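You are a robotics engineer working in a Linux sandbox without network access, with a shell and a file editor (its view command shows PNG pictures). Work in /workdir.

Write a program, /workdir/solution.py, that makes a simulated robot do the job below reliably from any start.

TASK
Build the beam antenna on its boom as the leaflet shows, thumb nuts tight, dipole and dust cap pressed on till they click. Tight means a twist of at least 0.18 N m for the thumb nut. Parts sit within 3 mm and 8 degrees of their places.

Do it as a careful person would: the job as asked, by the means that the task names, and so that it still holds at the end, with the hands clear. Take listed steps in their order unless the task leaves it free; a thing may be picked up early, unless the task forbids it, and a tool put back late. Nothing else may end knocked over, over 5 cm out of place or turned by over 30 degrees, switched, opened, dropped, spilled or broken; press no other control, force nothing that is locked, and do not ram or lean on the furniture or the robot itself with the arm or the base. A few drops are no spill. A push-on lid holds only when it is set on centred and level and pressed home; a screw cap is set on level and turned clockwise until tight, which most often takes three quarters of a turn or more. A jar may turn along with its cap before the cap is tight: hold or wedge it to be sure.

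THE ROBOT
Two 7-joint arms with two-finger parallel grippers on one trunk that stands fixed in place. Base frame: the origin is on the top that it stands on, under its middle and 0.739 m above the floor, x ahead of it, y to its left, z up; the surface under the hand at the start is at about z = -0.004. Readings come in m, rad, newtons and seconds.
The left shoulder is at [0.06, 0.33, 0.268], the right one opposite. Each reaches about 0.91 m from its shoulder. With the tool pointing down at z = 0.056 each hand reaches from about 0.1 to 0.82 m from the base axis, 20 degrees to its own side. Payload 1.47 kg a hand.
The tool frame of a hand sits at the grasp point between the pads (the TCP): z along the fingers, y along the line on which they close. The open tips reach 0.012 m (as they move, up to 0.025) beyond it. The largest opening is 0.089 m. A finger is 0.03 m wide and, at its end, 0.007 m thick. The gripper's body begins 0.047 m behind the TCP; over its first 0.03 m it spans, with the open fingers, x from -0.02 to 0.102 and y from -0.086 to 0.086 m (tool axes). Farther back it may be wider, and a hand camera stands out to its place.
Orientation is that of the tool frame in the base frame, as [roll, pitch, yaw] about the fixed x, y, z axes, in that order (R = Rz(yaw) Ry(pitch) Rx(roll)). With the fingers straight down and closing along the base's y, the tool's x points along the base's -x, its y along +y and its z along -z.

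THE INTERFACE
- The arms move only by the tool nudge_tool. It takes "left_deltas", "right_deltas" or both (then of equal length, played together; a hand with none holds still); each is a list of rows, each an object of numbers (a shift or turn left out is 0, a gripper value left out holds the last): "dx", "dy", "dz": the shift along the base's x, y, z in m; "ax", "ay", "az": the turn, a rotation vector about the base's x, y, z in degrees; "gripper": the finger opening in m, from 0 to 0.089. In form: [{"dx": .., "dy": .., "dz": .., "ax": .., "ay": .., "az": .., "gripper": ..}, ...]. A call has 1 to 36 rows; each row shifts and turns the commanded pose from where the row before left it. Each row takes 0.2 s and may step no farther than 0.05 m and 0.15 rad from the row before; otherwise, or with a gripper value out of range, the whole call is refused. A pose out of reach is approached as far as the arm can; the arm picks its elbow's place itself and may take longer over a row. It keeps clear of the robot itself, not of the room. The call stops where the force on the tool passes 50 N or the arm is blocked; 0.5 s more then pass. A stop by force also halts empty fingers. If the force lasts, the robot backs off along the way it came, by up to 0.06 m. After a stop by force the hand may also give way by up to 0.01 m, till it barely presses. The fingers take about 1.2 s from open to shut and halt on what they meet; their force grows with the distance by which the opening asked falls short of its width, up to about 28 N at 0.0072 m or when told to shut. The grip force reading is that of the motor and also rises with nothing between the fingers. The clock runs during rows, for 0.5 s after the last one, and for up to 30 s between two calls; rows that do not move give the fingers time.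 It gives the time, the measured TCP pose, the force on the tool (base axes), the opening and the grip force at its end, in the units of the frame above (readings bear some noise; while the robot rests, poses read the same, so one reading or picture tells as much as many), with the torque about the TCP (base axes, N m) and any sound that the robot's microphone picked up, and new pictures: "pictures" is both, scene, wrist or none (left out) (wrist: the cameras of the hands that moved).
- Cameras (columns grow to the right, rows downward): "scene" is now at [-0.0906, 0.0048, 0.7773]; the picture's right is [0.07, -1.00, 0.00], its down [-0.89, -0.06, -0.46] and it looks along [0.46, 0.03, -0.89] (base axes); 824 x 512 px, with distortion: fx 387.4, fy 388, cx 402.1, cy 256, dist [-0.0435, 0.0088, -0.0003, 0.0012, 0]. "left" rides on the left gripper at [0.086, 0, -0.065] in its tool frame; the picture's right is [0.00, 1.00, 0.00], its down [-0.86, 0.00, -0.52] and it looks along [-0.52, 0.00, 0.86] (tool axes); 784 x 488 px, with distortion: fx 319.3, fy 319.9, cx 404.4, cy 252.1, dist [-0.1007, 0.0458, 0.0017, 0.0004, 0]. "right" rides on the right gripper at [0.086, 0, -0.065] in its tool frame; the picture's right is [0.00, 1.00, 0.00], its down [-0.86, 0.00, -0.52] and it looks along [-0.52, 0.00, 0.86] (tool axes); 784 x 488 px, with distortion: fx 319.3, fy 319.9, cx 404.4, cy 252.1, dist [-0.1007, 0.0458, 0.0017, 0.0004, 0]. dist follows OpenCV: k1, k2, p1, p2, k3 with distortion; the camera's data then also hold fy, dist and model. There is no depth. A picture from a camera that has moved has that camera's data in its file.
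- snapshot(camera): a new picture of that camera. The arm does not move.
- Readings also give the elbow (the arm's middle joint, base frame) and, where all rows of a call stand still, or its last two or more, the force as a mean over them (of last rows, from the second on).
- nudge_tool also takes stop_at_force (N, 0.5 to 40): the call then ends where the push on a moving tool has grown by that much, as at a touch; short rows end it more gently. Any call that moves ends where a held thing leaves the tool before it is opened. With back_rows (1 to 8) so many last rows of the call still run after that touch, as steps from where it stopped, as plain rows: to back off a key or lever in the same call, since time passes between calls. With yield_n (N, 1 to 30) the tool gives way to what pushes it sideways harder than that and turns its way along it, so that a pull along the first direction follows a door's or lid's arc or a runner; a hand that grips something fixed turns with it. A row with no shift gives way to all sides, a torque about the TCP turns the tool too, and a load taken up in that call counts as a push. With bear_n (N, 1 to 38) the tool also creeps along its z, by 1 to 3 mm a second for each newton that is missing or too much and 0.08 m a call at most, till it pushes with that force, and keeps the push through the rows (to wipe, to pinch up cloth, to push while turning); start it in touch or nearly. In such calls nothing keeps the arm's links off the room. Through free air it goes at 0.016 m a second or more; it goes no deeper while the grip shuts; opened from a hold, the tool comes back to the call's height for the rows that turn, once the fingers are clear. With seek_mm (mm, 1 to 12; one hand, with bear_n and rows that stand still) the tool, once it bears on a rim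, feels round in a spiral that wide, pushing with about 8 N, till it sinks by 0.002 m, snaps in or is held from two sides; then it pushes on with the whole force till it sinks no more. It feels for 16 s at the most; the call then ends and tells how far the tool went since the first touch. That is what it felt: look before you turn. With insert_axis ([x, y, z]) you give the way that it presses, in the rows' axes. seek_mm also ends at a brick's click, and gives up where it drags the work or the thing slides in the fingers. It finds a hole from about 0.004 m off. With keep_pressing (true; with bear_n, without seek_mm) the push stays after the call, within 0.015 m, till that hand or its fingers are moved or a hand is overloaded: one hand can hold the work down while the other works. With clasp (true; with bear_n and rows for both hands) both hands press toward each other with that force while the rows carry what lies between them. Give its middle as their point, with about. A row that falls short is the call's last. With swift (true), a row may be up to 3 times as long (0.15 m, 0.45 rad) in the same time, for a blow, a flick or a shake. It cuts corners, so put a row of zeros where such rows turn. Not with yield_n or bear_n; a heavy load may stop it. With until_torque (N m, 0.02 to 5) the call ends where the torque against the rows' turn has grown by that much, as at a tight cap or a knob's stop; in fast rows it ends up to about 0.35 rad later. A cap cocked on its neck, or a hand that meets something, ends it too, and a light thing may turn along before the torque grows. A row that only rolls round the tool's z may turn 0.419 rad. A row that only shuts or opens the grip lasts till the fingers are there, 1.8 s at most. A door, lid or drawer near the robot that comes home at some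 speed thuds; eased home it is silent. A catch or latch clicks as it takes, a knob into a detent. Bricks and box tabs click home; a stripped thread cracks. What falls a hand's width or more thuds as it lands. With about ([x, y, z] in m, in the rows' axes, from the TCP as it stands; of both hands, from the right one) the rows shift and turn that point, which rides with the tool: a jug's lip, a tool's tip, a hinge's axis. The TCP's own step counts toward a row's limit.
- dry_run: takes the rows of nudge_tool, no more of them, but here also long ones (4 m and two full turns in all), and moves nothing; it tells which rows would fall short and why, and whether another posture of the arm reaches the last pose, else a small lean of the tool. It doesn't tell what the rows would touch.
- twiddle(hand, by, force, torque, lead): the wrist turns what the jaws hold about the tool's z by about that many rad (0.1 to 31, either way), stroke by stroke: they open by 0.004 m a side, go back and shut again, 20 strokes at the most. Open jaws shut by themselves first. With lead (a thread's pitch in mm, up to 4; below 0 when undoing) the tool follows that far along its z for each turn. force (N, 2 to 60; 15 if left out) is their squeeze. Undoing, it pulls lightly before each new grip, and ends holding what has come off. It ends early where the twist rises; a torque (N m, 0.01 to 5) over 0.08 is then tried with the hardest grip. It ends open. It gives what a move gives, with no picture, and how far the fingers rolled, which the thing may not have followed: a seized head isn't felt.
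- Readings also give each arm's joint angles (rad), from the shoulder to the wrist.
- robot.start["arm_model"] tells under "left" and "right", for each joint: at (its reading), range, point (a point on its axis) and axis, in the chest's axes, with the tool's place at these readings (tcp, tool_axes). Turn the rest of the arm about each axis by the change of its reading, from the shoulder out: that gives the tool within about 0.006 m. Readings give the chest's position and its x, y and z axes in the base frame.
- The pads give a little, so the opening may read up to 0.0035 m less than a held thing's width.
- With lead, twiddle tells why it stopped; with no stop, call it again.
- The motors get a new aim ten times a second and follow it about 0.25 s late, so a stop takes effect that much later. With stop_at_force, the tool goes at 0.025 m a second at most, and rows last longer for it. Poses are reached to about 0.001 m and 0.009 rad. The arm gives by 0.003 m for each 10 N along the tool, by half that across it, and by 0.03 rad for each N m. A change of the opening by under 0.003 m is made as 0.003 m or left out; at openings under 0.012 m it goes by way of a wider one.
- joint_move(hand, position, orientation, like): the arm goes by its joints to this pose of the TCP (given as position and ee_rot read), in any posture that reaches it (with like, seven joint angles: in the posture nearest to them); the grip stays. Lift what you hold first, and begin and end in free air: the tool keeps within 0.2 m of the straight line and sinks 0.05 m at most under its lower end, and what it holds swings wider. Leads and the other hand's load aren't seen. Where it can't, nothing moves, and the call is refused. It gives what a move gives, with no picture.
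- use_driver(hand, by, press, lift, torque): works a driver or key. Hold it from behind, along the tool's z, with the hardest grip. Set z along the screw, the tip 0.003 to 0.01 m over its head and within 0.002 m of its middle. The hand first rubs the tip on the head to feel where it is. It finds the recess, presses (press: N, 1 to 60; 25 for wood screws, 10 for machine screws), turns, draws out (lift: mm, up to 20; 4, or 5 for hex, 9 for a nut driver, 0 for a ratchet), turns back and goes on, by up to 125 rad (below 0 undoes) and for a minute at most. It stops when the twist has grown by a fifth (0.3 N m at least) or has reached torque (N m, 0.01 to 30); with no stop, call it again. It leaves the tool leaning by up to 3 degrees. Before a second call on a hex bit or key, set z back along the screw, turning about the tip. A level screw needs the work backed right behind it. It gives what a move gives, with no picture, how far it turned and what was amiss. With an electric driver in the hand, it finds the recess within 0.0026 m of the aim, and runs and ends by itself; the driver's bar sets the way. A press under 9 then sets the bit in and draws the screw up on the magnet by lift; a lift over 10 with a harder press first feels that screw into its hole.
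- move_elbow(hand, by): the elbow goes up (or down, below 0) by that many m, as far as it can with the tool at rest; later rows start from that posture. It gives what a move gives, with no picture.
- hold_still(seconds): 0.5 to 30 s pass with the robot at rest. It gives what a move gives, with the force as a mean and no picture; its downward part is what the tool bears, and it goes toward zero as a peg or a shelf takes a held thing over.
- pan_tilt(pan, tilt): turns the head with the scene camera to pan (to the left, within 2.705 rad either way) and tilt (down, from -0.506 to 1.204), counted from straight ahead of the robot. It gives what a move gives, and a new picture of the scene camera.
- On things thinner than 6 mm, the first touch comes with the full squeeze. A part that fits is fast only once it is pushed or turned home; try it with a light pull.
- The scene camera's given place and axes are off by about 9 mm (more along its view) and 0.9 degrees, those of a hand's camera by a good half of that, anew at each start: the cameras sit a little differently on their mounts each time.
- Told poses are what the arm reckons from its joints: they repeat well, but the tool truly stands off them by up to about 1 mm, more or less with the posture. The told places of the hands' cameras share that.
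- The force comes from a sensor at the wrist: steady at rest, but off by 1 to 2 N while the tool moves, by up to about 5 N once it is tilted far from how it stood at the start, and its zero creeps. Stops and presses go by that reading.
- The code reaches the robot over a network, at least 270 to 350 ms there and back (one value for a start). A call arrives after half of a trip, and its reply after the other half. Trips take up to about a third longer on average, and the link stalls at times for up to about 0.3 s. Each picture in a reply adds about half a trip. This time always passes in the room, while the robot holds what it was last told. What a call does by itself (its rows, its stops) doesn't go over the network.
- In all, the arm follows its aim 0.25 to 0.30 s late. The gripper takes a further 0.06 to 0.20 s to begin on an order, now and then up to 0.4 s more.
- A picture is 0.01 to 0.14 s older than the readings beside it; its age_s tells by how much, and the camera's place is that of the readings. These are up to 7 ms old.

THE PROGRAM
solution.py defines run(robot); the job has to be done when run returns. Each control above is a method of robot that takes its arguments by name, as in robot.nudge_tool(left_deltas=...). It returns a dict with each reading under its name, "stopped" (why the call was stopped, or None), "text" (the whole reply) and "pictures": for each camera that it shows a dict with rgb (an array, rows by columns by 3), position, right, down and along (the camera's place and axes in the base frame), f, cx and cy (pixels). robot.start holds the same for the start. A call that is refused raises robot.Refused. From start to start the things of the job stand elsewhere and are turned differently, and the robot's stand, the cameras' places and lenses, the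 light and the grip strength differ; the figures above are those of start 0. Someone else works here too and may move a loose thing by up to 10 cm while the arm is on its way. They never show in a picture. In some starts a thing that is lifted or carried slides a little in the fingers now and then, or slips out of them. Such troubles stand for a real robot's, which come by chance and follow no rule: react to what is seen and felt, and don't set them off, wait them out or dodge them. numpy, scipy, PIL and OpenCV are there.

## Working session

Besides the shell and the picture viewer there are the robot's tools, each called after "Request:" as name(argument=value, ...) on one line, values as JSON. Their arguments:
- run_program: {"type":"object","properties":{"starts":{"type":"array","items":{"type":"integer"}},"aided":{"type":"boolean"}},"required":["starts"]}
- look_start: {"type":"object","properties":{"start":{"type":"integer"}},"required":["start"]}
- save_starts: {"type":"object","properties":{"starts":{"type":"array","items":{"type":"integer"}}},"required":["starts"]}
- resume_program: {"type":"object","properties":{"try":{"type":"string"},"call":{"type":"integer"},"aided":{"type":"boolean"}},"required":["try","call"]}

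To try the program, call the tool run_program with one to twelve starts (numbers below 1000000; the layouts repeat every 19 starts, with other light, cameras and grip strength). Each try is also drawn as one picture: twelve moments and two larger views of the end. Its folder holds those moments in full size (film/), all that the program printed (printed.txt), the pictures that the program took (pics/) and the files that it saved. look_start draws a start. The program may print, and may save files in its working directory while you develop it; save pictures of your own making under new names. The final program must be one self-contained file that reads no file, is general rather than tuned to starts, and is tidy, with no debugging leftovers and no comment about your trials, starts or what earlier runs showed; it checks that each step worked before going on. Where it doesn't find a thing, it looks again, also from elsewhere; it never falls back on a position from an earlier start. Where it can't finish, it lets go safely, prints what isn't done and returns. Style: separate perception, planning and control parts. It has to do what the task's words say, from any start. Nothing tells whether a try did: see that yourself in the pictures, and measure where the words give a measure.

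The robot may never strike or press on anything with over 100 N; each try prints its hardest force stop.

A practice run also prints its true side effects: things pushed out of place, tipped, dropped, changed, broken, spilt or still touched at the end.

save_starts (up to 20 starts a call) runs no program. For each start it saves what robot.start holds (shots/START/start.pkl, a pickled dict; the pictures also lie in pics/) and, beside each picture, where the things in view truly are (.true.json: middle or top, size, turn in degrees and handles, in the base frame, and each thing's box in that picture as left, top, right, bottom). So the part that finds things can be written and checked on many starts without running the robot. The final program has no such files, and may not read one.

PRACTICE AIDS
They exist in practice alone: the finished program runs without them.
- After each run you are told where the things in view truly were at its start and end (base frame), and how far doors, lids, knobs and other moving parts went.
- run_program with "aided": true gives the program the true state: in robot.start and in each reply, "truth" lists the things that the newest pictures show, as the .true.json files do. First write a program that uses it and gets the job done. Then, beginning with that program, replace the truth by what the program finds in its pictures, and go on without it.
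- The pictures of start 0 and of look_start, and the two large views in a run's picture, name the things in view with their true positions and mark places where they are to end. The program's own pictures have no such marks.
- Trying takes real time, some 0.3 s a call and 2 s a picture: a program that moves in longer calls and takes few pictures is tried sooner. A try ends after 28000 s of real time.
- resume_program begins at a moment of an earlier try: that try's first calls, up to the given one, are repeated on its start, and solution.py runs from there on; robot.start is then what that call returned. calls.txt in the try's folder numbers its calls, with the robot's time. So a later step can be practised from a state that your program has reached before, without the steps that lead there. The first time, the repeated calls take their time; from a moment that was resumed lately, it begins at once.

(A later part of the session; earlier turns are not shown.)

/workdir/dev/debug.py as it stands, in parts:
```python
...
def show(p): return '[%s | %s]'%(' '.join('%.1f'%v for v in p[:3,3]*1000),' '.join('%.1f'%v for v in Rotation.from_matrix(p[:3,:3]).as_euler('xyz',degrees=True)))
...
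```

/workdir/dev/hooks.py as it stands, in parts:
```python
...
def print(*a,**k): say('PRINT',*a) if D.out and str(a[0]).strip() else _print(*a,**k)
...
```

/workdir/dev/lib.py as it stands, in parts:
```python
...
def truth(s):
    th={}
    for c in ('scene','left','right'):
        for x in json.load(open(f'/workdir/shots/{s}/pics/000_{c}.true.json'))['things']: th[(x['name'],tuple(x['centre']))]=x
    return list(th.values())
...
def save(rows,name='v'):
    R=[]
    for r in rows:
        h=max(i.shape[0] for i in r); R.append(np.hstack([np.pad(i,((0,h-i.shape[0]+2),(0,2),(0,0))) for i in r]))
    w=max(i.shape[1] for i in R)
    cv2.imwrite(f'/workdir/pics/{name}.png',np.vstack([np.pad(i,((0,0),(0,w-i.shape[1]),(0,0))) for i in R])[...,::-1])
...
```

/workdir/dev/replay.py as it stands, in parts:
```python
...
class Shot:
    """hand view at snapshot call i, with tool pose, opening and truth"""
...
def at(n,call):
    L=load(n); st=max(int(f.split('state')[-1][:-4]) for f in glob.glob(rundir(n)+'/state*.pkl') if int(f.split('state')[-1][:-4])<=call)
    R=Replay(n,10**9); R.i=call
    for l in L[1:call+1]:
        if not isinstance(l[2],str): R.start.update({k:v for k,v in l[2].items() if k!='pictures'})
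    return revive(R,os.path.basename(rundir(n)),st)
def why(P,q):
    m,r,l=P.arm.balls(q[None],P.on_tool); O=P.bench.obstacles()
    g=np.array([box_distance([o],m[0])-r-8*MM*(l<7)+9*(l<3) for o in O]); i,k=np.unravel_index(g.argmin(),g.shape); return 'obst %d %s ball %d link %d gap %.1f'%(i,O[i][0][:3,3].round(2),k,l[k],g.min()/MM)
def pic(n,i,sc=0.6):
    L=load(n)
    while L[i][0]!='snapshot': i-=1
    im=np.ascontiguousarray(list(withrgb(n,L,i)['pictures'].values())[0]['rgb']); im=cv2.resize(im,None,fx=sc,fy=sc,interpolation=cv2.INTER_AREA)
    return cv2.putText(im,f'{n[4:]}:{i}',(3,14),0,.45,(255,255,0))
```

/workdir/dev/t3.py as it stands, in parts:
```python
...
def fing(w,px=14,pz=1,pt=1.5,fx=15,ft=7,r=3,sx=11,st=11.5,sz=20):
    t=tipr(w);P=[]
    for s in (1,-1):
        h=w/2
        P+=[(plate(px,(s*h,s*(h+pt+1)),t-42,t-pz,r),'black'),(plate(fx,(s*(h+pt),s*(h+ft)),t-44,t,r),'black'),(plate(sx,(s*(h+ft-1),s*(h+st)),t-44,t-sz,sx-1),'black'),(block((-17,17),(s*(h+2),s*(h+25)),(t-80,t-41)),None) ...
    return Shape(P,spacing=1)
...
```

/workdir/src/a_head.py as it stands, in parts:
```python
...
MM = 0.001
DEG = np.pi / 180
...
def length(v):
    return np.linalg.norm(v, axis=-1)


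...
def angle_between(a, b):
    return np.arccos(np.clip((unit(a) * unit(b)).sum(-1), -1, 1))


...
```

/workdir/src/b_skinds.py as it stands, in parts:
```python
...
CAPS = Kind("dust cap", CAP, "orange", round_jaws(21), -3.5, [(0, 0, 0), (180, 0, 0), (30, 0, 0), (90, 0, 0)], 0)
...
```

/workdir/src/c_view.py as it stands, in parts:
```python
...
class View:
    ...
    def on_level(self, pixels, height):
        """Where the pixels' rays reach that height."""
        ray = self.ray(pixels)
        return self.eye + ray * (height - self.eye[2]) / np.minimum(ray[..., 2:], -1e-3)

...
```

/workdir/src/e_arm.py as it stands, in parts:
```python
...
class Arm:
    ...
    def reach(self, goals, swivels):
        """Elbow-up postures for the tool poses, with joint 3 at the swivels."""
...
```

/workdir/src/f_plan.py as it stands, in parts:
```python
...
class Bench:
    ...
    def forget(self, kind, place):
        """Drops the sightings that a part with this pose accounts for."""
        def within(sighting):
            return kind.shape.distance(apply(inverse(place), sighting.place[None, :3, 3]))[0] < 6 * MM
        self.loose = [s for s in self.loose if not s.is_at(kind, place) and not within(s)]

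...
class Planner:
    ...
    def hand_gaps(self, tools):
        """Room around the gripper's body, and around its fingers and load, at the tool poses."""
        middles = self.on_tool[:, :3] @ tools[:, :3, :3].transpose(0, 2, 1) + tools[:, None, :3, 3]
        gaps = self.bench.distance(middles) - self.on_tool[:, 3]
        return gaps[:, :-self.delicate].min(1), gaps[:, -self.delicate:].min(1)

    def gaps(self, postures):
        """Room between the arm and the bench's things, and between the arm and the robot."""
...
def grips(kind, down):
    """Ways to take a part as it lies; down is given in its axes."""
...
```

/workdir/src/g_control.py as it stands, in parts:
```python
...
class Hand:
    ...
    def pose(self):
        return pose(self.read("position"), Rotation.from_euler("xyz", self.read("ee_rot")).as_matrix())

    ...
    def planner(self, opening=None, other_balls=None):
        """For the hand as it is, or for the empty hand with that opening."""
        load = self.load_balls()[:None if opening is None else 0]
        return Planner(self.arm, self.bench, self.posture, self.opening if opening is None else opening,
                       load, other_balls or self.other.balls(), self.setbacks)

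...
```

```bash
cd /workdir && cat dev/build.sh dev/replay.py dev/ed.py dev/lib.py; ls dev; ls; ls tries 2>/dev/null | tail -30
```

```text
#!/bin/bash
# build.sh [final | experiment-file]
cd /workdir
if [ "$1" = final ]; then cat src/*.py > solution.py; else
{ echo "import os; os.environ['OMP_NUM_THREADS']=os.environ['OPENBLAS_NUM_THREADS']='1'"; cat src/*.py; sed -e '/^exec(HOOKS)/{r dev/hooks.py' -e 'd}' dev/debug.py; [ -n "$1" ] && cat dev/$1.py; } > solution.py; fi
python -m py_compile solution.py && rm -rf __pycache__ && wc -l solution.py
# from replay import *; R=play('012_start3', stop=call_no, exp=None)  -> runs current src against logged replies
from lib import *
import lib
exec(open('/workdir/dev/debug.py').read().replace('exec(HOOKS)',open('/workdir/dev/hooks.py').read()),lib.__dict__)
from lib import *
def rundir(n): return sorted(glob.glob(f'/workdir/runs/{n}'+('' if '_start' in n else '*')))[0]
def load(n):
    f=open(rundir(n)+'/log.pkl','rb'); L=[]
    while True:
        try: L.append(pickle.load(f))
        except EOFError: return L
def withrgb(n,L,i):
    ids=sorted({int(os.path.basename(f).split('_')[0]) for f in glob.glob(rundir(n)+'/pics/*.png')}); k=sum(1 for l in L[:i] if not isinstance(l[2],str) and l[2]['pictures'])
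    r=dict(L[i][2]); r['pictures']={c:dict(p,rgb=cv2.imread(f'{rundir(n)}/pics/{ids[k]:03d}_{c}.png')[...,::-1]) for c,p in r['pictures'].items()}; return r
class Halt(BaseException): pass
class Replay:
    class Refused(Exception): pass
    def __init__(s,n,stop): s.n=n; s.L=load(n); s.i=0; s.stop=stop; s.start=withrgb(n,s.L,0)
    def __getattr__(s,name):
        def f(**a):
            s.i+=1
            if s.i>=len(s.L) or s.i>s.stop: raise Halt('end')
            if s.L[s.i][0]!=name: raise Halt(f'diverged at {s.i}: {name} vs {s.L[s.i][0]}')
            if isinstance(s.L[s.i][2],str): raise s.Refused(s.L[s.i][2])
            return withrgb(s.n,s.L,s.i)
        return f
def play(n,stop=10**9,exp=None,quiet=0):
    if exp: exec(open(f'/workdir/dev/{exp}.py').read(),lib.__dict__)
    R=Replay(n,stop); D.n=0; frames={}
    say0=lib.say; lib.say=lambda *a: say0(*a) if D.n>=quiet else None
    try: lib.run(R)
    except Halt as e:
        print('HALT',e); tb=e.__traceback__
        while tb: frames[tb.tb_frame.f_code.co_name]=dict(tb.tb_frame.f_locals); tb=tb.tb_next
    lib.say=say0
    return D.job,frames
def state(n,call=None):
    fs=sorted(glob.glob(rundir(n)+'/state*.pkl'),key=lambda f:int(f.split('state')[-1][:-4]))
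    if call is not None: fs=[f for f in fs if int(f.split('state')[-1][:-4])<=call] or fs[:1]
    return lib._U(open(fs[-1],'rb')).load()
class Shot:
    """hand view at snapshot call i, with tool pose, opening and truth"""
    def __init__(s,n,i,L=None):
        L=L or load(n); S=state(n,i); r=withrgb(n,L,i); s.side=side=list(r['pictures'])[0]
        H=S[2 if side=='left' else 3]; s.boom=H['boom']; s.view=View(r['pictures'][side],H['mount']); s.truth=r.get('truth',[])
        j=i
        while isinstance(L[j][2],str) or side+'_position' not in L[j][2]: j-=1
        q=L[j][2]; s.tool=pose(q[side+'_position'],Rotation.from_euler('xyz',q[side+'_ee_rot']).as_matrix()); s.opening=q[side+'_opening']
        s.view.blocked=s.view.silhouette([c*MM for c,_ in finger_pieces(s.opening)],s.tool,4)
    def true(s,name):
        x=min([x for x in s.truth if x['name'].endswith(name)],key=lambda x:length(x['centre']-s.tool[:3,3])); return pose(x['centre'],turn(x['yaw']*DEG*Z)),x['tilt']
def recs(n):
    f=open(rundir(n)+'/rec.pkl','rb'); R=[]
    while True:
        try: R.append(lib._U(f).load())
        except EOFError: return R
def tpose(x): return pose(x['centre'],turn(x['yaw']*DEG*Z)@turn((np.pi if x['tilt']>170 else 0)*X))
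def at(n,call):
    L=load(n); st=max(int(f.split('state')[-1][:-4]) for f in glob.glob(rundir(n)+'/state*.pkl') if int(f.split('state')[-1][:-4])<=call)
    R=Replay(n,10**9); R.i=call
    for l in L[1:call+1]:
        if not isinstance(l[2],str): R.start.update({k:v for k,v in l[2].items() if k!='pictures'})
    return revive(R,os.path.basename(rundir(n)),st)
def why(P,q):
    m,r,l=P.arm.balls(q[None],P.on_tool); O=P.bench.obstacles()
    g=np.array([box_distance([o],m[0])-r-8*MM*(l<7)+9*(l<3) for o in O]); i,k=np.unravel_index(g.argmin(),g.shape); return 'obst %d %s ball %d link %d gap %.1f'%(i,O[i][0][:3,3].round(2),k,l[k],g.min()/MM)
def pic(n,i,sc=0.6):
    L=load(n)
    while L[i][0]!='snapshot': i-=1
    im=np.ascontiguousarray(list(withrgb(n,L,i)['pictures'].values())[0]['rgb']); im=cv2.resize(im,None,fx=sc,fy=sc,interpolation=cv2.INTER_AREA)
    return cv2.putText(im,f'{n[4:]}:{i}',(3,14),0,.45,(255,255,0))
def _f(f): return '/workdir/'+(f if '/' in f else 'src/'+f+'.py')
def sub(f,a,b):
    f=_f(f); s=open(f).read(); assert s.count(a)==1,(f,a,s.count(a)); open(f,'w').write(s.replace(a,b))
def between(f,a,b,new):
    "replaces from the start of a up to (not including) b"
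    f=_f(f); s=open(f).read(); assert s.count(a)==1,(f,a,s.count(a)); i=s.index(a); j=s.index(b,i); open(f,'w').write(s[:i]+new+s[j:])
import os
os.environ['OMP_NUM_THREADS']=os.environ['OPENBLAS_NUM_THREADS']='1'
import pickle,sys,glob,json,time
for f in sorted(glob.glob('/workdir/src/*.py')): exec(compile(open(f).read(),f,'exec'))
np.set_printoptions(precision=2, suppress=True, linewidth=170)
def truth(s):
    th={}
    for c in ('scene','left','right'):
        for x in json.load(open(f'/workdir/shots/{s}/pics/000_{c}.true.json'))['things']: th[(x['name'],tuple(x['centre']))]=x
    return list(th.values())
def start(s): return pickle.load(open(f'/workdir/shots/{s}/start.pkl','rb'))
def show(p): return '[%s | %s]'%(' '.join('%.1f'%v for v in p[:3,3]*1000),' '.join('%.1f'%v for v in Rotation.from_matrix(p[:3,:3]).as_euler('xyz',degrees=True)))
def draw(v,S,place,sc=3,half=70,c=None,gamma=1,more=()):
    c=v.project(place[:3,3]) if c is None else np.array(c)
    hx,hy=(half,half) if np.isscalar(half) else half
    M=np.array([[sc,0,sc*(hx-c[0])],[0,sc,sc*(hy-c[1])]],float)
    src=(255*(v.rgb/255)**gamma).astype(np.uint8); src[...,2][v.blocked>0]=np.minimum(255,src[...,2][v.blocked>0].astype(int)+50)
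    im=cv2.warpAffine(src,M,(int(2*hx*sc),int(2*hy*sc)),flags=cv2.INTER_CUBIC)
    for S,place in [(S,place),*more]:
        if S is None: continue
        e=Edges(v,S,place,3)
        for p,m,s in zip(e.pixels,e.miss,e.strength):
            cv2.circle(im,tuple(np.round(M@np.r_[p,1]).astype(int)),1,(0,255,0) if s>0.5 and abs(m)<1 else (255,0,0),-1)
    return im
def save(rows,name='v'):
    R=[]
    for r in rows:
        h=max(i.shape[0] for i in r); R.append(np.hstack([np.pad(i,((0,h-i.shape[0]+2),(0,2),(0,0))) for i in r]))
    w=max(i.shape[1] for i in R)
    cv2.imwrite(f'/workdir/pics/{name}.png',np.vstack([np.pad(i,((0,0),(0,w-i.shape[1]),(0,0))) for i in R])[...,::-1])
def grid(ims,n): return [ims[i:i+n] for i in range(0,len(ims),n)]
if os.path.exists('/workdir/pics/v.png') and not os.environ.get('KEEP'): os.remove('/workdir/pics/v.png')
ba.py
base0.py
build.sh
calls.py
debug.py
dims.py
ed.py
hooks.py
inhand.py
k0.py
kin0.py
lib.py
mont.py
mounts.pkl
odd.sh
ortho.py
replay.py
seehand.py
t1.py
t10.py
t2.py
t3.py
t4.py
t5.py
t6.py
t7.py
t8.py
t9.py
t_hand.py
t_meet.py
t_plug.py
t_ref.py
tr.sh
x1.py
x2.py
x3.py
x_flip.py
x_tumble.py
dev
pics
runs
shots
solution.py
src
start0
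truths.txt
```

```bash
cd /workdir && cat dev/debug.py dev/hooks.py | head -150; cat dev/tr.sh dev/odd.sh; W=200 dev/tr.sh 021_start26 300 520 | head -60
```

```text
# ---- debug ----
import os, pickle, time, traceback, functools
cv2.setNumThreads(1)
np.set_printoptions(precision=2, suppress=True, linewidth=170)
def show(p): return '[%s | %s]'%(' '.join('%.1f'%v for v in p[:3,3]*1000),' '.join('%.1f'%v for v in Rotation.from_matrix(p[:3,:3]).as_euler('xyz',degrees=True)))
class D: log=None; n=0; t=0; truth=[]; out=None; job=None; calls=[]
def say(*a):
    line='%3d %4.0f '%(D.n,D.t)+' '.join(str(x) for x in a)
    if D.out: D.out.write(line+'\n'); D.out.flush()
    else: _print(line)
def _slim(r):
    r=dict(r); r['pictures']={c:{k:v for k,v in p.items() if k!='rgb'} for c,p in (r.get('pictures') or {}).items()}; return r
def _fmt(v):
    if isinstance(v,np.ndarray) and v.shape==(4,4): return show(v)
    if isinstance(v,(float,np.floating)): return '%.4g'%v
    if isinstance(v,(Kind,Seat)): return v.name[:18]
    if isinstance(v,Hand): return v.side
    if isinstance(v,Grip): return 'grip(w%.0f lean%.0f c%.1f)'%(v.width/MM,angle_between(v.tool[:3,2],-Z)/DEG,v.cost)
    if isinstance(v,tuple): return ' '.join(_fmt(x) for x in v)
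    if isinstance(v,(bool,np.bool_,str,int)): return str(v)
    return ''
_call=Link.call
def _logged(self,name,**a):
    try: r=_call(self,name,**a)
    except Trouble as e:
        D.n+=1
        if D.log: pickle.dump((name,a,str(e)),D.log); D.log.flush()
        say('REFUSED',str(e)[:200]); raise
    D.n+=1; D.t=r.get('time_s',D.t)
    if r.get('truth'): D.truth=r['truth']
    if D.log: pickle.dump((name,a,_slim(r)),D.log); D.log.flush()
    extra=[l for l in r['text'].split('\n') if l and not l.startswith(('left','right','time_s','chest','head','Picture','picture'))]
    if name in('nudge_tool','twiddle','joint_move','hold_still') and (r.get('stopped') or name=='twiddle' or 'bear_n' in a or r.get('heard')):
        h=a.get('hand') or ('left' if 'left_deltas' in a else 'right')
        say('   >',name,{k:v for k,v in a.items() if 'deltas' not in k and k not in('position','like','orientation','hand','insert_axis')},'z%.1f'%(r[h+'_position'][2]*1000),'F',r[h+'_force'],' | '.join(extra)[:260])
    return r
Link.call=_logged
def trace(owner,name,before=False):
    f=getattr(owner,name,None) if owner else globals().get(name)
    if f is None: return
    @functools.wraps(f)
    def g(*a,**k):
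        if before: say('##',name,_fmt(a))
        try: r=f(*a,**k)
        except Trouble as e: say('!!',name,_fmt(a),'TROUBLE',e); raise
        if not before: say(name,_fmt(a),'->',_fmt(r))
        return r
    if owner: setattr(owner,name,g)
    else: globals()[name]=g
def true_near(kind,p):
    T=[x for x in D.truth if x['name'].endswith(kind.name)]
    if not T: return ''
    x=min(T,key=lambda x:length(np.array(x['centre'])-p[:3,3]))
    return 'err %s yaw %s tilt %s'%(((p[:3,3]-x['centre'])*1000).round(1),x.get('yaw'),x.get('tilt'))
exec(HOOKS)
_run=run
def run(robot):
    if type(robot).__name__ not in ('Replay','Sim'):
        D.log=open('log.pkl','wb'); D.out=open('trace.txt','w'); pickle.dump(('start',{},_slim(robot.start)),D.log)
    D.truth=robot.start.get('truth',[])
    t=time.process_time()
    try: (globals().get('experiment') or _run)(robot)
    except Exception: say(traceback.format_exc())
    say('END cpu %.0f'%(time.process_time()-t))
    if D.log: print(' '*3000)
KINDS=[SADDLES,NUTS,CAPS,DIPOLES]+ELEMENTS
def wrapm(owner,name):
    def deco(g):
        f=getattr(owner,name) if owner else globals()[name]
        h=lambda *a,**k: g(f,*a,**k)
        if owner: setattr(owner,name,staticmethod(h) if isinstance(owner.__dict__[name],staticmethod) else h)
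        else: globals()[name]=h
    return deco
_print=print
def print(*a,**k): say('PRINT',*a) if D.out and str(a[0]).strip() else _print(*a,**k)
@wrapm(Job,'__init__')
def _(f,self,robot): f(self,robot); D.job=self
@wrapm(None,'calibrate')
def _(f,views,*a): r=f(views,*a); say('calibrate',_fmt(r),'%.2f'%support(views,BOOM,r[1])); return r
for o,n in ((Handler,'put_down'),(Handler,'pass_on'),(Fitter,'press_home'),(Scout,'find_boom_again'),(Scout,'near_seat')): trace(o,n,True)
@wrapm(None,'identify')
def _(f,views,kind,spot,bench):
    p,m=f(views,kind,spot,bench); record('identify',kind,[getattr(v,'n',0) for v in views],spot,p); say('identify',kind.name,show(p),'%.2f'%m,true_near(kind,p)); return p,m
@wrapm(Hand,'view')
def _(f,self,*a): v=f(self,*a); v.n=D.n; return v
@wrapm(Scout,'examine')
def _(f,self,hand,kind,spot):
    r=f(self,hand,kind,spot)
    if not r: say('EMPTY',kind.name,show(spot))
    return r
@wrapm(Scout,'on_seat')
def _(f,self,hand,seat):
    r=f(self,hand,seat); say('on_seat',None if r is None else round(r/MM,1),true_near(seat.kind,shifted(hand.boom@seat.place,(r or 0)*Z))); return r
@wrapm(Handler,'_take')
def _(f,self,hand,kind,place,views,grip,opening,start):
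    say('take',hand.side,_fmt(grip),'slant %.0f'%(angle_between((place@grip.tool)[:3,2],-Z)/DEG),'spare %.0f'%((opening-grip.width)/MM)); return f(self,hand,kind,place,views,grip,opening,start)
def record(*a):
    if D.log: _P(open('rec.pkl','ab')).dump((D.n,)+a)
@wrapm(Handler,'inspect')
def _(f,self,hand):
    b=hand.held; v=f(self,hand); record('inspect',hand.kind,b,hand.held)
    d=np.r_[(hand.held[:3,3]-b[:3,3])/MM,turn_vector(hand.held[:3,:3]@b[:3,:3].T)/DEG][[0,2,4]]
    say('inspect'+' SLID'*bool(abs(d).max()>1),d.round(1),'sup %.2f'%support([v],hand.kind.shape,hand.part),'open %.1f'%(hand.opening/MM),true_near(hand.kind,hand.part)); return v
@wrapm(Scout,'boom_in')
def _(f,self,hand,view,seat):
    r=f(self,hand,view,seat); D.seen=r
    if r is None: say('BOOM not seen')
    return r
@wrapm(Fitter,'_find_hole')
def _(f,self,hand,seat,*a):
    r=f(self,hand,seat,*a); S=hand.boom@seat.place
    say('hole: part',(apply(inverse(S),hand.part[:3,3])/MM).round(1),'seen',(apply(inverse(S),(D.seen@seat.place)[:3,3])/MM).round(1),'cam',(S[:3,:3].T@hand.pose[:3,0]).round(1),'F',r.round(1)); return r
@wrapm(HoleSearch,'missed')
def _(f,self,aim,at,push): say('   miss',aim/MM,(at/MM).round(1),push.round(1)); f(self,aim,at,push)
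class _P(pickle.Pickler):
    def persistent_id(s,o):
        if isinstance(o,Kind): return ('K',KINDS.index(o))
        if isinstance(o,Seat): return ('S',SEATS.index(o))
        if isinstance(o,Sighting): return ('G',(KINDS.index(o.kind),o.place.tolist(),float(o.votes)))
        if isinstance(o,(Hand,Link,Bench,Arm,View,Scout,Handler,Fitter)): return ('X',0)
class _U(pickle.Unpickler):
    def persistent_load(s,p): return KINDS[p[1]] if p[0]=='K' else SEATS[p[1]] if p[0]=='S' else Sighting(KINDS[p[1][0]],np.array(p[1][1]),p[1][2]) if p[0]=='G' else Ellipsis
def _objs(j): return [j.scout,j.scout.bench,*j.hands]
def dump(job):
    if D.log: _P(open('state%d.pkl'%D.n,'wb')).dump([dict(o.__dict__) for o in _objs(job)])
@wrapm(Job,'build')
def _(f,self,seat): say('## build',seat.name); dump(self); return f(self,seat)
def revive(robot,run,call):
    d='/workdir/runs/'+run; S=_U(open(f'{d}/state{call}.pkl','rb')).load(); D.n=call
    class F: start=dict(pickle.load(open('/workdir/shots/0/start.pkl','rb'))); Refused=robot.Refused
    j=Job(F); j.link.robot=robot; j.link.readings.update(robot.start)
    j.scout.bench=Bench(S[1]['boom'],S[1]['shoulders'])
    for o,st in zip(_objs(j),S): o.__dict__.update({k:v for k,v in st.items() if v is not Ellipsis and k!='hands'})
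    for h in j.hands: h.bench=j.scout.bench; h.arm=Arm(robot.start['arm_model'][h.side],np.array(j.link.readings['chest position']))
    j.handler=Handler(j.scout); j.fitter=Fitter(j.scout,j.handler)
    if type(robot).__name__!='Replay': j.link.call('hold_still',seconds=0.5)
    return j
#!/bin/bash
case $1 in *_start*) g=$1;; *) g="$1*";; esac
for f in /workdir/runs/$g/trace.txt; do echo "== ${f:14:-10}"; grep -v -e '^  File' -e '^     *[a-z~^]' -e '^$' -e Traceback $f | sed -e 's/ mm from the red end//' -e 's/; trying again//' -e 's/: the force on the tool changed.*/ TOUCH/' -e 's/; the commanded pose.*//' -e "s/nudge_tool//" -e 's/  */ /g' | awk -v a=${2:-0} -v b=${3:-99999} '$1+0>=a && $1+0<=b || $1 !~ /^[0-9]+$/' | cut -c1-${W:-230}; done
#!/bin/bash
# notable lines only, repeats within one build folded
W=${W:-150} /workdir/dev/tr.sh $1 $2 $3 | awk '/^==/{print; m=0; delete n; b=""; next} /## build/{delete n; b=$0; next} / miss /{m++; next} /hole:/{if(m>2)print "   misses",m; m=0} /TUMBLED|FAILED|failed|PRINT|SLID|EMPTY|REFUSED|BOOM|## [^b]|END|Error/ || (/ > / && !/twiddle|heard: snap$|force.: 3. /) || (/identify/ && /tilt ([2-9][0-9]|1[0-9][0-9])$/) {k=$0; gsub(/[-0-9. ]/,"",k); if (n[k]++<'${N:-2}') {if(b)print b; b=""; print}}' 
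== 021_start26
307 552 identify dipole [500.7 -324.2 11.7 | -25.2 90.0 -71.9] 0.77 err [-0.3 -0.2 -0.3] yaw -77.0 tilt 90
307 552 take right grip(w4 lean90 c6.2) slant 0 spare 16
320 575 inspect [0. 0. 0.] sup 0.09 open 4.3 err [0.1 0.2 1.2] yaw -178.0 tilt 90
320 575 ## pass_on right
324 585 inspect [0. 0. 0.] sup 0.08 open 4.3 err [ 0.2 -1.9 0. ] yaw 90.0 tilt 30
324 585 take left grip(w30 lean0 c0.6) slant 30 spare 20
339 610 inspect [-0.1 -0. 0.1] sup 0.37 open 30.0 err [0.3 0.3 1. ] yaw 90.0 tilt 31
343 616 inspect [-0. 0. -0.] sup 0.39 open 30.0 err [ 0.4 -1. 1.2] yaw 82.0 tilt 0
352 631 hole: part [-0.1 -0. 3. ] seen [-0.2 0.3 -0. ] cam [ 0. -1. -0.] F [-0.2 -0.3 -0.2]
358 640 > {} z109.2 F [-5.9, 3.0, 17.2] heard: snap
368 654 on_seat 0.6 err [-0.2 -0.5 0.8] yaw 83.0 tilt 0
377 673 identify dust cap [110.5 -262.1 3.8 | -0.0 -0.0 172.8] 0.91 err [ 0.5 -0.1 -0.2] yaw -126.0 tilt 0
377 673 tumble failed no grip on the dust cap is in reach
379 680 ## build dust cap 106
385 691 identify dust cap [110.4 -261.9 4.1 | -0.0 -0.0 123.6] 0.89 err [0.4 0.1 0.1] yaw -126.0 tilt 0
386 694 PRINT no grip on the dust cap is in reach
392 706 identify dust cap [110.4 -261.9 4.3 | -0.0 -0.0 150.7] 0.89 err [0.4 0.1 0.3] yaw -126.0 tilt 0
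392 706 take right grip(w21 lean30 c5.3) slant 30 spare 16
411 732 PRINT the fingers missed the dust cap
418 746 identify dust cap [110.0 -261.6 4.7 | -0.0 0.0 125.5] 0.91 err [-0. 0.4 0.7] yaw -126.0 tilt 0
419 749 PRINT no grip on the dust cap is in reach
425 762 identify dust cap [110.0 -262.3 3.8 | -0.0 -0.0 171.4] 0.92 err [ 0. -0.3 -0.2] yaw -126.0 tilt 0
426 765 PRINT no grip on the dust cap is in reach
432 777 identify dust cap [110.3 -261.8 4.2 | -0.0 -0.0 138.4] 0.95 err [0.3 0.2 0.2] yaw -126.0 tilt 0
433 781 PRINT no grip on the dust cap is in reach
439 792 identify dust cap [109.9 -261.7 4.4 | -0.0 0.0 175.2] 0.94 err [-0.1 0.3 0.4] yaw -126.0 tilt 0
440 796 FAILED no grip on the dust cap is in reach
441 800 END cpu 53
```

```bash
cd /workdir && cat > dev/t_cap.py <<'EOF'
from replay import *
j=at('021_start26',385); hand=j.hands[1]; kind=CAPS
place=pose(np.array([110.4,-261.9,4.1])*MM)
j.scout.bench.forget(kind,place)
print('level',j.scout.bench.level, hand.arm.shoulder,[(s.kind.name,show(s.place),s.votes) for s in j.scout.bench.loose])
options=grips(kind,-place[2,:3]); P=hand.planner(0.021+0.010)
tools=np.array([place@g.tool for g in options]); body,fing=P.hand_gaps(tools)
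rows=[]
for sw in (0,.5,-.5,1,-1,1.5,-1.5):
    q,good=hand.arm.reach(tools,np.full(len(tools),sw)); tb,tr=P.gaps(q)
    for i in np.flatnonzero(good): rows.append((min(tr[i]-0.003,tb[i]),i,sw,tb[i],tr[i],q[i]))
rows.sort(key=lambda r:-r[0])
print(len(options),len(rows))
for m,i,sw,tb,tr,q in rows[:25]:
    g=options[i]; t=tools[i]
    print('lean %.0f cost %.1f'%(angle_between(g.tool[:3,2],-Z)/DEG,g.cost),'z',t[:3,2].round(2),'x',t[:3,0].round(2),'sw',sw,'body %.1f fing %.1f tb %.1f tr %.1f'%(body[i]/MM,fing[i]/MM,tb/MM,tr/MM),q.round(2),why(P,q))
save([[pic('021_start26',385,1)],[pic('021_start26',408,1)]])
EOF
cd dev && python t_cap.py
```

```text
level -0.004289772104589389 [ 0.06 -0.33  0.27] [('green element', '[465.2 323.4 19.7 | -0.0 -0.0 -115.6]', 3.0), ('thumb nut', '[28.0 284.3 5.7 | -0.0 -0.0 172.4]', 0.6560393471999998), ('thumb nut', '[81.7 276.4 5.7 | -0.0 -0.0 172.4]', 1.1771308799999998), ('saddle', '[372.9 101.8 5.7 | -0.0 -0.0 172.4]', 1.054515455744764), ('saddle', '[449.1 -74.7 5.7 | -0.0 -0.0 172.4]', 3.0), ('thumb nut', '[424.0 -171.5 5.7 | -0.0 -0.0 172.4]', 3.0), ('saddle', '[621.8 200.1 5.7 | -0.0 -0.0 172.4]', 2.0), ('saddle', '[641.4 204.6 5.7 | -0.0 -0.0 172.4]', 0.5709156278961642), ('gold element', '[517.1 426.0 19.7 | -0.0 -0.0 -117.6]', 3.0), ('blue element', '[492.7 395.2 19.7 | -0.0 -0.0 -117.6]', 3.0), ('thumb nut', '[29.0 383.6 6.2 | 0.0 0.0 172.5]', 0.0940771584), ('thumb nut', '[116.7 328.2 6.2 | 0.0 0.0 172.5]', 0.2554695936), ('saddle', '[145.1 356.8 5.7 | -0.0 -0.0 172.4]', 0.32498627211068914), ('saddle', '[259.1 -505.5 5.7 | -0.0 -0.0 172.4]', 3.0), ('saddle', '[411.8 -417.5 5.7 | -0.0 -0.0 172.4]', 3.0), ('thumb nut', '[30.2 -282.2 5.7 | -0.0 -0.0 172.4]', 0.1), ('thumb nut', '[114.4 -339.1 5.7 | -0.0 -0.0 172.4]', 0.1), ('thumb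 nut', '[270.0 -247.7 5.7 | -0.0 -0.0 172.4]', 3.0), ('thumb nut', '[422.4 -490.9 5.7 | -0.0 -0.0 172.4]', 3.0), ('saddle', '[365.9 65.8 5.7 | -0.0 -0.0 172.4]', 0.38848136776395975), ('saddle', '[350.0 -112.5 5.7 | -0.0 -0.0 172.4]', 0.32066756565019594), ('thumb nut', '[87.8 -380.7 5.7 | -0.0 -0.0 172.4]', 0.9735427584), ('thumb nut', '[89.6 -282.1 5.7 | -0.0 -0.0 172.4]', 0.1), ('saddle', '[75.7 2.2 5.7 | -0.0 -0.0 172.4]', 1.1654441032918792), ('saddle', '[722.6 175.5 5.7 | -0.0 -0.0 172.4]', 1.9707415950969422), ('saddle', '[359.2 35.1 5.7 | -0.0 -0.0 172.4]', 0.15622451196218728), ('thumb nut', '[266.4 10.2 5.7 | -0.0 -0.0 172.4]', 0.2732361984000001), ('thumb nut', '[445.4 380.7 5.7 | -0.0 -0.0 172.4]', 0.12800000000000003), ('thumb nut', '[397.8 291.5 5.7 | -0.0 -0.0 172.4]', 0.4167869985103607), ('thumb nut', '[467.2 248.4 5.7 | -0.0 -0.0 172.4]', 0.19806119915435483), ('thumb nut', '[528.8 337.3 5.7 | -0.0 -0.0 172.4]', 0.06400000000000002), ('saddle', '[269.7 -222.9 5.7 | -0.0 -0.0 172.4]', 0.08625810034614474)]
672 915
lean 30 cost 5.3 z [ 0.   -0.5  -0.87] x [ 0.    0.87 -0.5 ] sw -1.5 body 31.9 fing 0.9 tb 0.9 tr 9.6 [ 2.33 -1.4  -1.5   3.02 -1.17  1.83  0.66] obst 33 [ 0.05 -0.33 -0.  ] ball 75 link 7 gap 0.9
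lean 30 cost 5.3 z [ 0.   -0.5  -0.87] x [ 0.    0.87 -0.5 ] sw -1 body 31.9 fing 0.9 tb 0.9 tr 9.6 [ 2.03 -0.66 -1.    3.1  -0.74  1.18  0.27] obst 33 [ 0.05 -0.33 -0.  ] ball 91 link 7 gap 0.9
lean 30 cost 5.3 z [ 0.   -0.5  -0.87] x [ 0.    0.87 -0.5 ] sw -0.5 body 31.9 fing 0.9 tb 0.9 tr 9.6 [ 1.66 -0.49 -0.5   3.13 -0.44  1.03  0.04] obst 33 [ 0.05 -0.33 -0.  ] ball 75 link 7 gap 0.9
lean 45 cost 5.7 z [ 0.   -0.71 -0.71] x [ 0.   -0.71  0.71] sw 1 body 34.8 fing -0.2 tb -0.2 tr 12.5 [ 0.38 -0.09  1.    2.91 -0.09  1.05  3.  ] obst 33 [ 0.05 -0.33 -0.  ] ball 73 link 7 gap -0.2
lean 45 cost 5.7 z [ 0.   -0.71 -0.71] x [ 0.   -0.71  0.71] sw -1.5 body 34.8 fing -0.2 tb -0.2 tr 12.5 [ 2.73 -0.31 -1.5   2.89 -0.5   1.16 -2.94] obst 33 [ 0.05 -0.33 -0.  ] ball 89 link 7 gap -0.2
lean 45 cost 5.7 z [ 0.   -0.71 -0.71] x [ 0.   -0.71  0.71] sw 1.5 body 34.8 fing -0.2 tb -0.2 tr 12.5 [-0.   -0.33  1.5   2.91  0.2   1.06  2.75] obst 33 [ 0.05 -0.33 -0.  ] ball 89 link 7 gap -0.2
lean 30 cost 5.3 z [-0.35 -0.35 -0.87] x [ 0.61  0.61 -0.5 ] sw -0.5 body 31.9 fing -0.5 tb -0.5 tr 17.9 [ 1.23 -0.45 -0.5   3.1  -0.22  0.98  0.22] obst 33 [ 0.05 -0.33 -0.  ] ball 84 link 7 gap -0.5
lean 30 cost 5.3 z [ 0.13 -0.48 -0.87] x [-0.22  0.84 -0.5 ] sw -1 body 31.9 fing -0.5 tb -0.5 tr 8.1 [ 2.15 -0.72 -1.    3.12 -0.83  1.24  0.21] obst 33 [ 0.05 -0.33 -0.  ] ball 101 link 7 gap -0.5
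lean 30 cost 5.3 z [-0.43 -0.25 -0.87] x [ 0.75  0.43 -0.5 ] sw 1 body 31.9 fing -0.5 tb -0.5 tr 2.7 [-0.04 -0.62  1.    3.08  0.67  1.14 -0.32] obst 33 [ 0.05 -0.33 -0.  ] ball 84 link 7 gap -0.5
lean 30 cost 5.3 z [-0.43 -0.25 -0.87] x [ 0.75  0.43 -0.5 ] sw 0 body 31.9 fing -0.5 tb -0.5 tr 12.9 [ 0.71 -0.43  0.    3.12  0.11  0.97  0.1 ] obst 33 [ 0.05 -0.33 -0.  ] ball 84 link 7 gap -0.5
lean 30 cost 5.3 z [-0.43 -0.25 -0.87] x [ 0.75  0.43 -0.5 ] sw -1 body 31.9 fing -0.5 tb -0.5 tr 12.9 [ 1.42 -0.62 -1.    3.1  -0.51  1.06  0.54] obst 33 [ 0.05 -0.33 -0.  ] ball 84 link 7 gap -0.5
lean 30 cost 5.3 z [-0.48 -0.13 -0.87] x [ 0.84  0.22 -0.5 ] sw 0.5 body 25.1 fing -0.5 tb -0.5 tr 9.2 [ 0.19 -0.5   0.5   3.13  0.46  1.03 -0.03] obst 33 [ 0.05 -0.33 -0.  ] ball 84 link 7 gap -0.5
lean 30 cost 5.3 z [-0.35 -0.35 -0.87] x [ 0.61  0.61 -0.5 ] sw 1 body 31.9 fing -0.5 tb -0.5 tr 4.0 [ 0.1  -0.6   1.    3.08  0.61  1.11 -0.38] obst 33 [ 0.05 -0.33 -0.  ] ball 84 link 7 gap -0.5
lean 30 cost 5.3 z [ 0.25 -0.43 -0.87] x [-0.43  0.75 -0.5 ] sw -1.5 body 31.9 fing -0.5 tb -0.5 tr 8.4 [ 2.55 -1.56 -1.5   3.09 -1.28  2.04  0.46] obst 33 [ 0.05 -0.33 -0.  ] ball 100 link 7 gap -0.5
lean 30 cost 5.3 z [-0.25 -0.43 -0.87] x [ 0.43  0.75 -0.5 ] sw 0 body 31.9 fing -0.5 tb -0.5 tr 18.5 [ 1.   -0.41  0.    3.11 -0.03  0.97 -0.03] obst 33 [ 0.05 -0.33 -0.  ] ball 84 link 7 gap -0.5
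lean 30 cost 5.3 z [-0.25 -0.43 -0.87] x [ 0.43  0.75 -0.5 ] sw 1 body 31.9 fing -0.5 tb -0.5 tr 3.0 [ 0.25 -0.6   1.    3.08  0.55  1.08 -0.45] obst 33 [ 0.05 -0.33 -0.  ] ball 84 link 7 gap -0.5
lean 30 cost 5.3 z [-0.48 -0.13 -0.87] x [ 0.84  0.22 -0.5 ] sw -1 body 25.1 fing -0.5 tb -0.5 tr 9.2 [ 1.24 -0.66 -1.    3.13 -0.49  1.04  0.62] obst 33 [ 0.05 -0.33 -0.  ] ball 84 link 7 gap -0.5
lean 30 cost 5.3 z [-0.35 -0.35 -0.87] x [ 0.61  0.61 -0.5 ] sw -1 body 31.9 fing -0.5 tb -0.5 tr 17.9 [ 1.59 -0.6  -1.    3.08 -0.55  1.08  0.46] obst 33 [ 0.05 -0.33 -0.  ] ball 84 link 7 gap -0.5
lean 30 cost 5.3 z [ 0.13 -0.48 -0.87] x [-0.22  0.84 -0.5 ] sw -1.5 body 31.9 fing -0.5 tb -0.5 tr 8.1 [ 2.45 -1.48 -1.5   3.05 -1.22  1.94  0.57] obst 33 [ 0.05 -0.33 -0.  ] ball 100 link 7 gap -0.5
lean 30 cost 5.3 z [-0.48 -0.13 -0.87] x [ 0.84  0.22 -0.5 ] sw -1.5 body 25.1 fing -0.5 tb -0.5 tr 9.2 [ 1.49 -1.2  -1.5   3.06 -0.99  1.46  1.03] obst 33 [ 0.05 -0.33 -0.  ] ball 84 link 7 gap -0.5
lean 30 cost 5.3 z [-0.35 -0.35 -0.87] x [ 0.61  0.61 -0.5 ] sw 0 body 31.9 fing -0.5 tb -0.5 tr 17.9 [ 0.85 -0.41  0.    3.11  0.04  0.97  0.03] obst 33 [ 0.05 -0.33 -0.  ] ball 84 link 7 gap -0.5
lean 30 cost 5.3 z [-0.13 -0.48 -0.87] x [ 0.22  0.84 -0.5 ] sw -0.5 body 31.9 fing -0.5 tb -0.5 tr 13.5 [ 1.52 -0.46 -0.5   3.11 -0.36  1.01  0.1 ] obst 33 [ 0.05 -0.33 -0.  ] ball 84 link 7 gap -0.5
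lean 30 cost 5.3 z [ 0.25 -0.43 -0.87] x [ 0.43 -0.75  0.5 ] sw -1.5 body 36.3 fing -0.5 tb -0.5 tr 8.4 [ 2.55 -1.56 -1.5   3.09 -1.28  2.04 -2.68] obst 33 [ 0.05 -0.33 -0.  ] ball 83 link 7 gap -0.5
lean 30 cost 5.3 z [-0.35 -0.35 -0.87] x [ 0.61  0.61 -0.5 ] sw -1.5 body 31.9 fing -0.5 tb -0.5 tr 17.9 [ 1.88 -1.23 -1.5   3.01 -1.03  1.57  0.88] obst 33 [ 0.05 -0.33 -0.  ] ball 84 link 7 gap -0.5
lean 30 cost 5.3 z [-0.13 -0.48 -0.87] x [ 0.22  0.84 -0.5 ] sw -1 body 31.9 fing -0.5 tb -0.5 tr 13.5 [ 1.89 -0.62 -1.    3.08 -0.67  1.14  0.33] obst 33 [ 0.05 -0.33 -0.  ] ball 84 link 7 gap -0.5
```

View /workdir/pics/v.png

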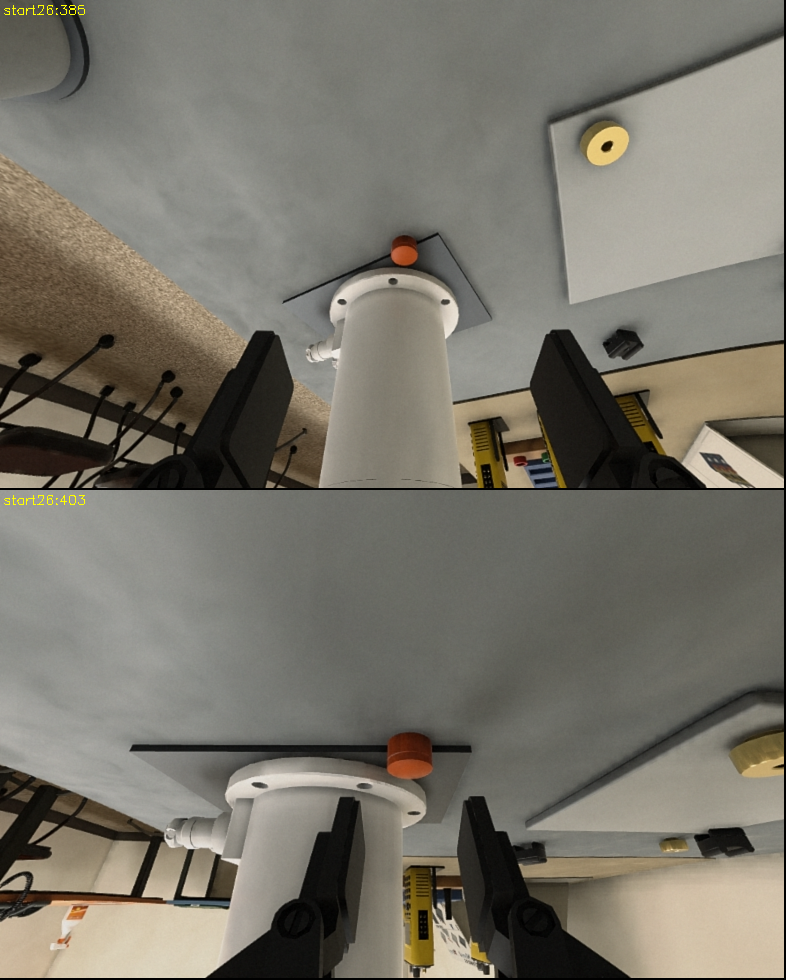

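```bash
cd /workdir && cat > dev/t_pl.py <<'EOF'
from replay import *
for s in sorted(int(x) for x in os.listdir('/workdir/shots')):
    T=truth(s); b=[x for x in T if x['name'].endswith('boom')][0]
    near=[(x['name'],[round(v*1000) for v in x['centre']],x.get('tilt')) for x in T if min(length(np.array(x['centre'][:2])-[.06,y]) for y in(-.33,.33))<0.17]
    print(s,'level %.0f'%(b['centre'][2]*1000-48),near)
S=Shot('021_start26',403); v=S.view
for p in [(131,746),(131,751),(471,746),(471,752)]:
    for z in (-4.3,0): print(p,z,v.on_level(np.array(p)-[0,490],z*MM)/MM)
S=Shot('021_start26',385); v=S.view
for p in [(283,302),(438,234),(438,237),(491,318)]:
    for z in (-4.3,0): print(p,z,v.on_level(np.array(p),z*MM)/MM)
print([ (x['name'],x['centre']) for x in S.truth])
EOF
cd dev && python t_pl.py
```

```text
0 level -4 [('element saddle', [226, -348, 7], 0), ('thumb nut', [170, -260, 3], 0)]
1 level -3 [('thumb nut', [201, -379, 4], 0)]
2 level -9 [('thumb nut', [115, -261, -2], 0)]
3 level -6 []
4 level -1 []
5 level -10 [('dust cap', [194, -371, 6], 0)]
  File "/workdir/dev/t_pl.py", line 3, in <module>
    T=truth(s); b=[x for x in T if x['name'].endswith('boom')][0]
                  ~~~~~~~~~~~~~~~~~~~~~~~~~~~~~~~~~~~~~~~~~~~~^^^
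IndexError: list index out of range
```

```bash
cd /workdir/dev && sed -i "s/endswith('boom')\]\[0\]/endswith('boom')]; b=b[0] if b else dict(centre=[0,0,np.nan])/" t_pl.py && python t_pl.py
```

```text
0 level -4 [('element saddle', [226, -348, 7], 0), ('thumb nut', [170, -260, 3], 0)]
1 level -3 [('thumb nut', [201, -379, 4], 0)]
2 level -9 [('thumb nut', [115, -261, -2], 0)]
3 level -6 []
4 level -1 []
5 level -10 [('dust cap', [194, -371, 6], 0)]
6 level nan [('element saddle', [86, -207, 3], 0)]
7 level -5 [('thumb nut', [61, -217, 2], 0), ('dust cap', [110, -262, 2], 0)]
8 level -3 []
9 level nan []
10 level -2 [('gold element', [130, 237, 20], 0), ('blue element', [147, 203, 20], 0), ('thumb nut', [218, -276, 5], 0)]
11 level -6 [('element saddle', [191, -365, 5], 0)]
12 level -2 []
13 level -7 []
14 level -1 [('element saddle', [192, -233, 10], 0), ('element saddle', [162, -408, 10], 0), ('thumb nut', [174, -338, 6], 0)]
15 level -4 [('element saddle', [204, -338, 6], 0)]
16 level 0 [('element saddle', [137, -227, 11], 0)]
17 level -7 [('element saddle', [143, -215, 4], 0), ('thumb nut', [173, -380, 0], 0), ('loop dipole', [216, 283, 9], 90)]
18 level nan [('element saddle', [135, -240, 4], 0)]
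(131, 746) -4.3 [ -34.26 -268.26   -4.3 ]
(131, 746) 0 [ -26.34 -260.34    0.  ]
(131, 751) -4.3 [ -38.54 -273.87   -4.3 ]
(131, 751) 0 [ -30.38 -265.63    0.  ]
(471, 746) -4.3 [ 141.45 -267.78   -4.3 ]
(471, 746) 0 [ 139.43 -259.88    0.  ]
(471, 752) -4.3 [ 142.73 -274.28   -4.3 ]
(471, 752) 0 [ 140.64 -266.02    0.  ]
(283, 302) -4.3 [ -33.04 -266.19   -4.3 ]
(283, 302) 0 [ -28.3  -263.04    0.  ]
(438, 234) -4.3 [ 139.47 -266.85   -4.3 ]
(438, 234) 0 [ 140.62 -263.67    0.  ]
(438, 237) -4.3 [ 138.1  -269.66   -4.3 ]
(438, 237) 0 [ 139.28 -266.43   -0.  ]
(491, 318) -4.3 [ 139.28 -395.69   -4.3 ]
(491, 318) 0 [ 140.43 -389.83    0.  ]
[('element saddle', [0.373, 0.17, 0.07]), ('red element', [0.372, 0.169, 0.081]), ('element saddle', [0.41, -0.419, 0.015]), ('gold element', [0.515, 0.425, 0.019]), ('element saddle', [0.258, -0.508, 0.007]), ('green element', [0.464, 0.323, 0.019]), ('element saddle', [0.451, -0.08, 0.007]), ('blue element', [0.498, 0.391, 0.019]), ('thumb nut', [0.373, 0.169, 0.098]), ('thumb nut', [0.426, -0.175, 0.004]), ('thumb nut', [0.425, -0.49, 0.004]), ('thumb nut', [0.266, -0.241, 0.012]), ('loop dipole', [0.363, 0.095, 0.091]), ('dust cap', [0.11, -0.262, 0.004]), ('parts board', [0.328, -0.324, 0.001]), ('plan key', [0.351, 0.545, 0.028])]
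```

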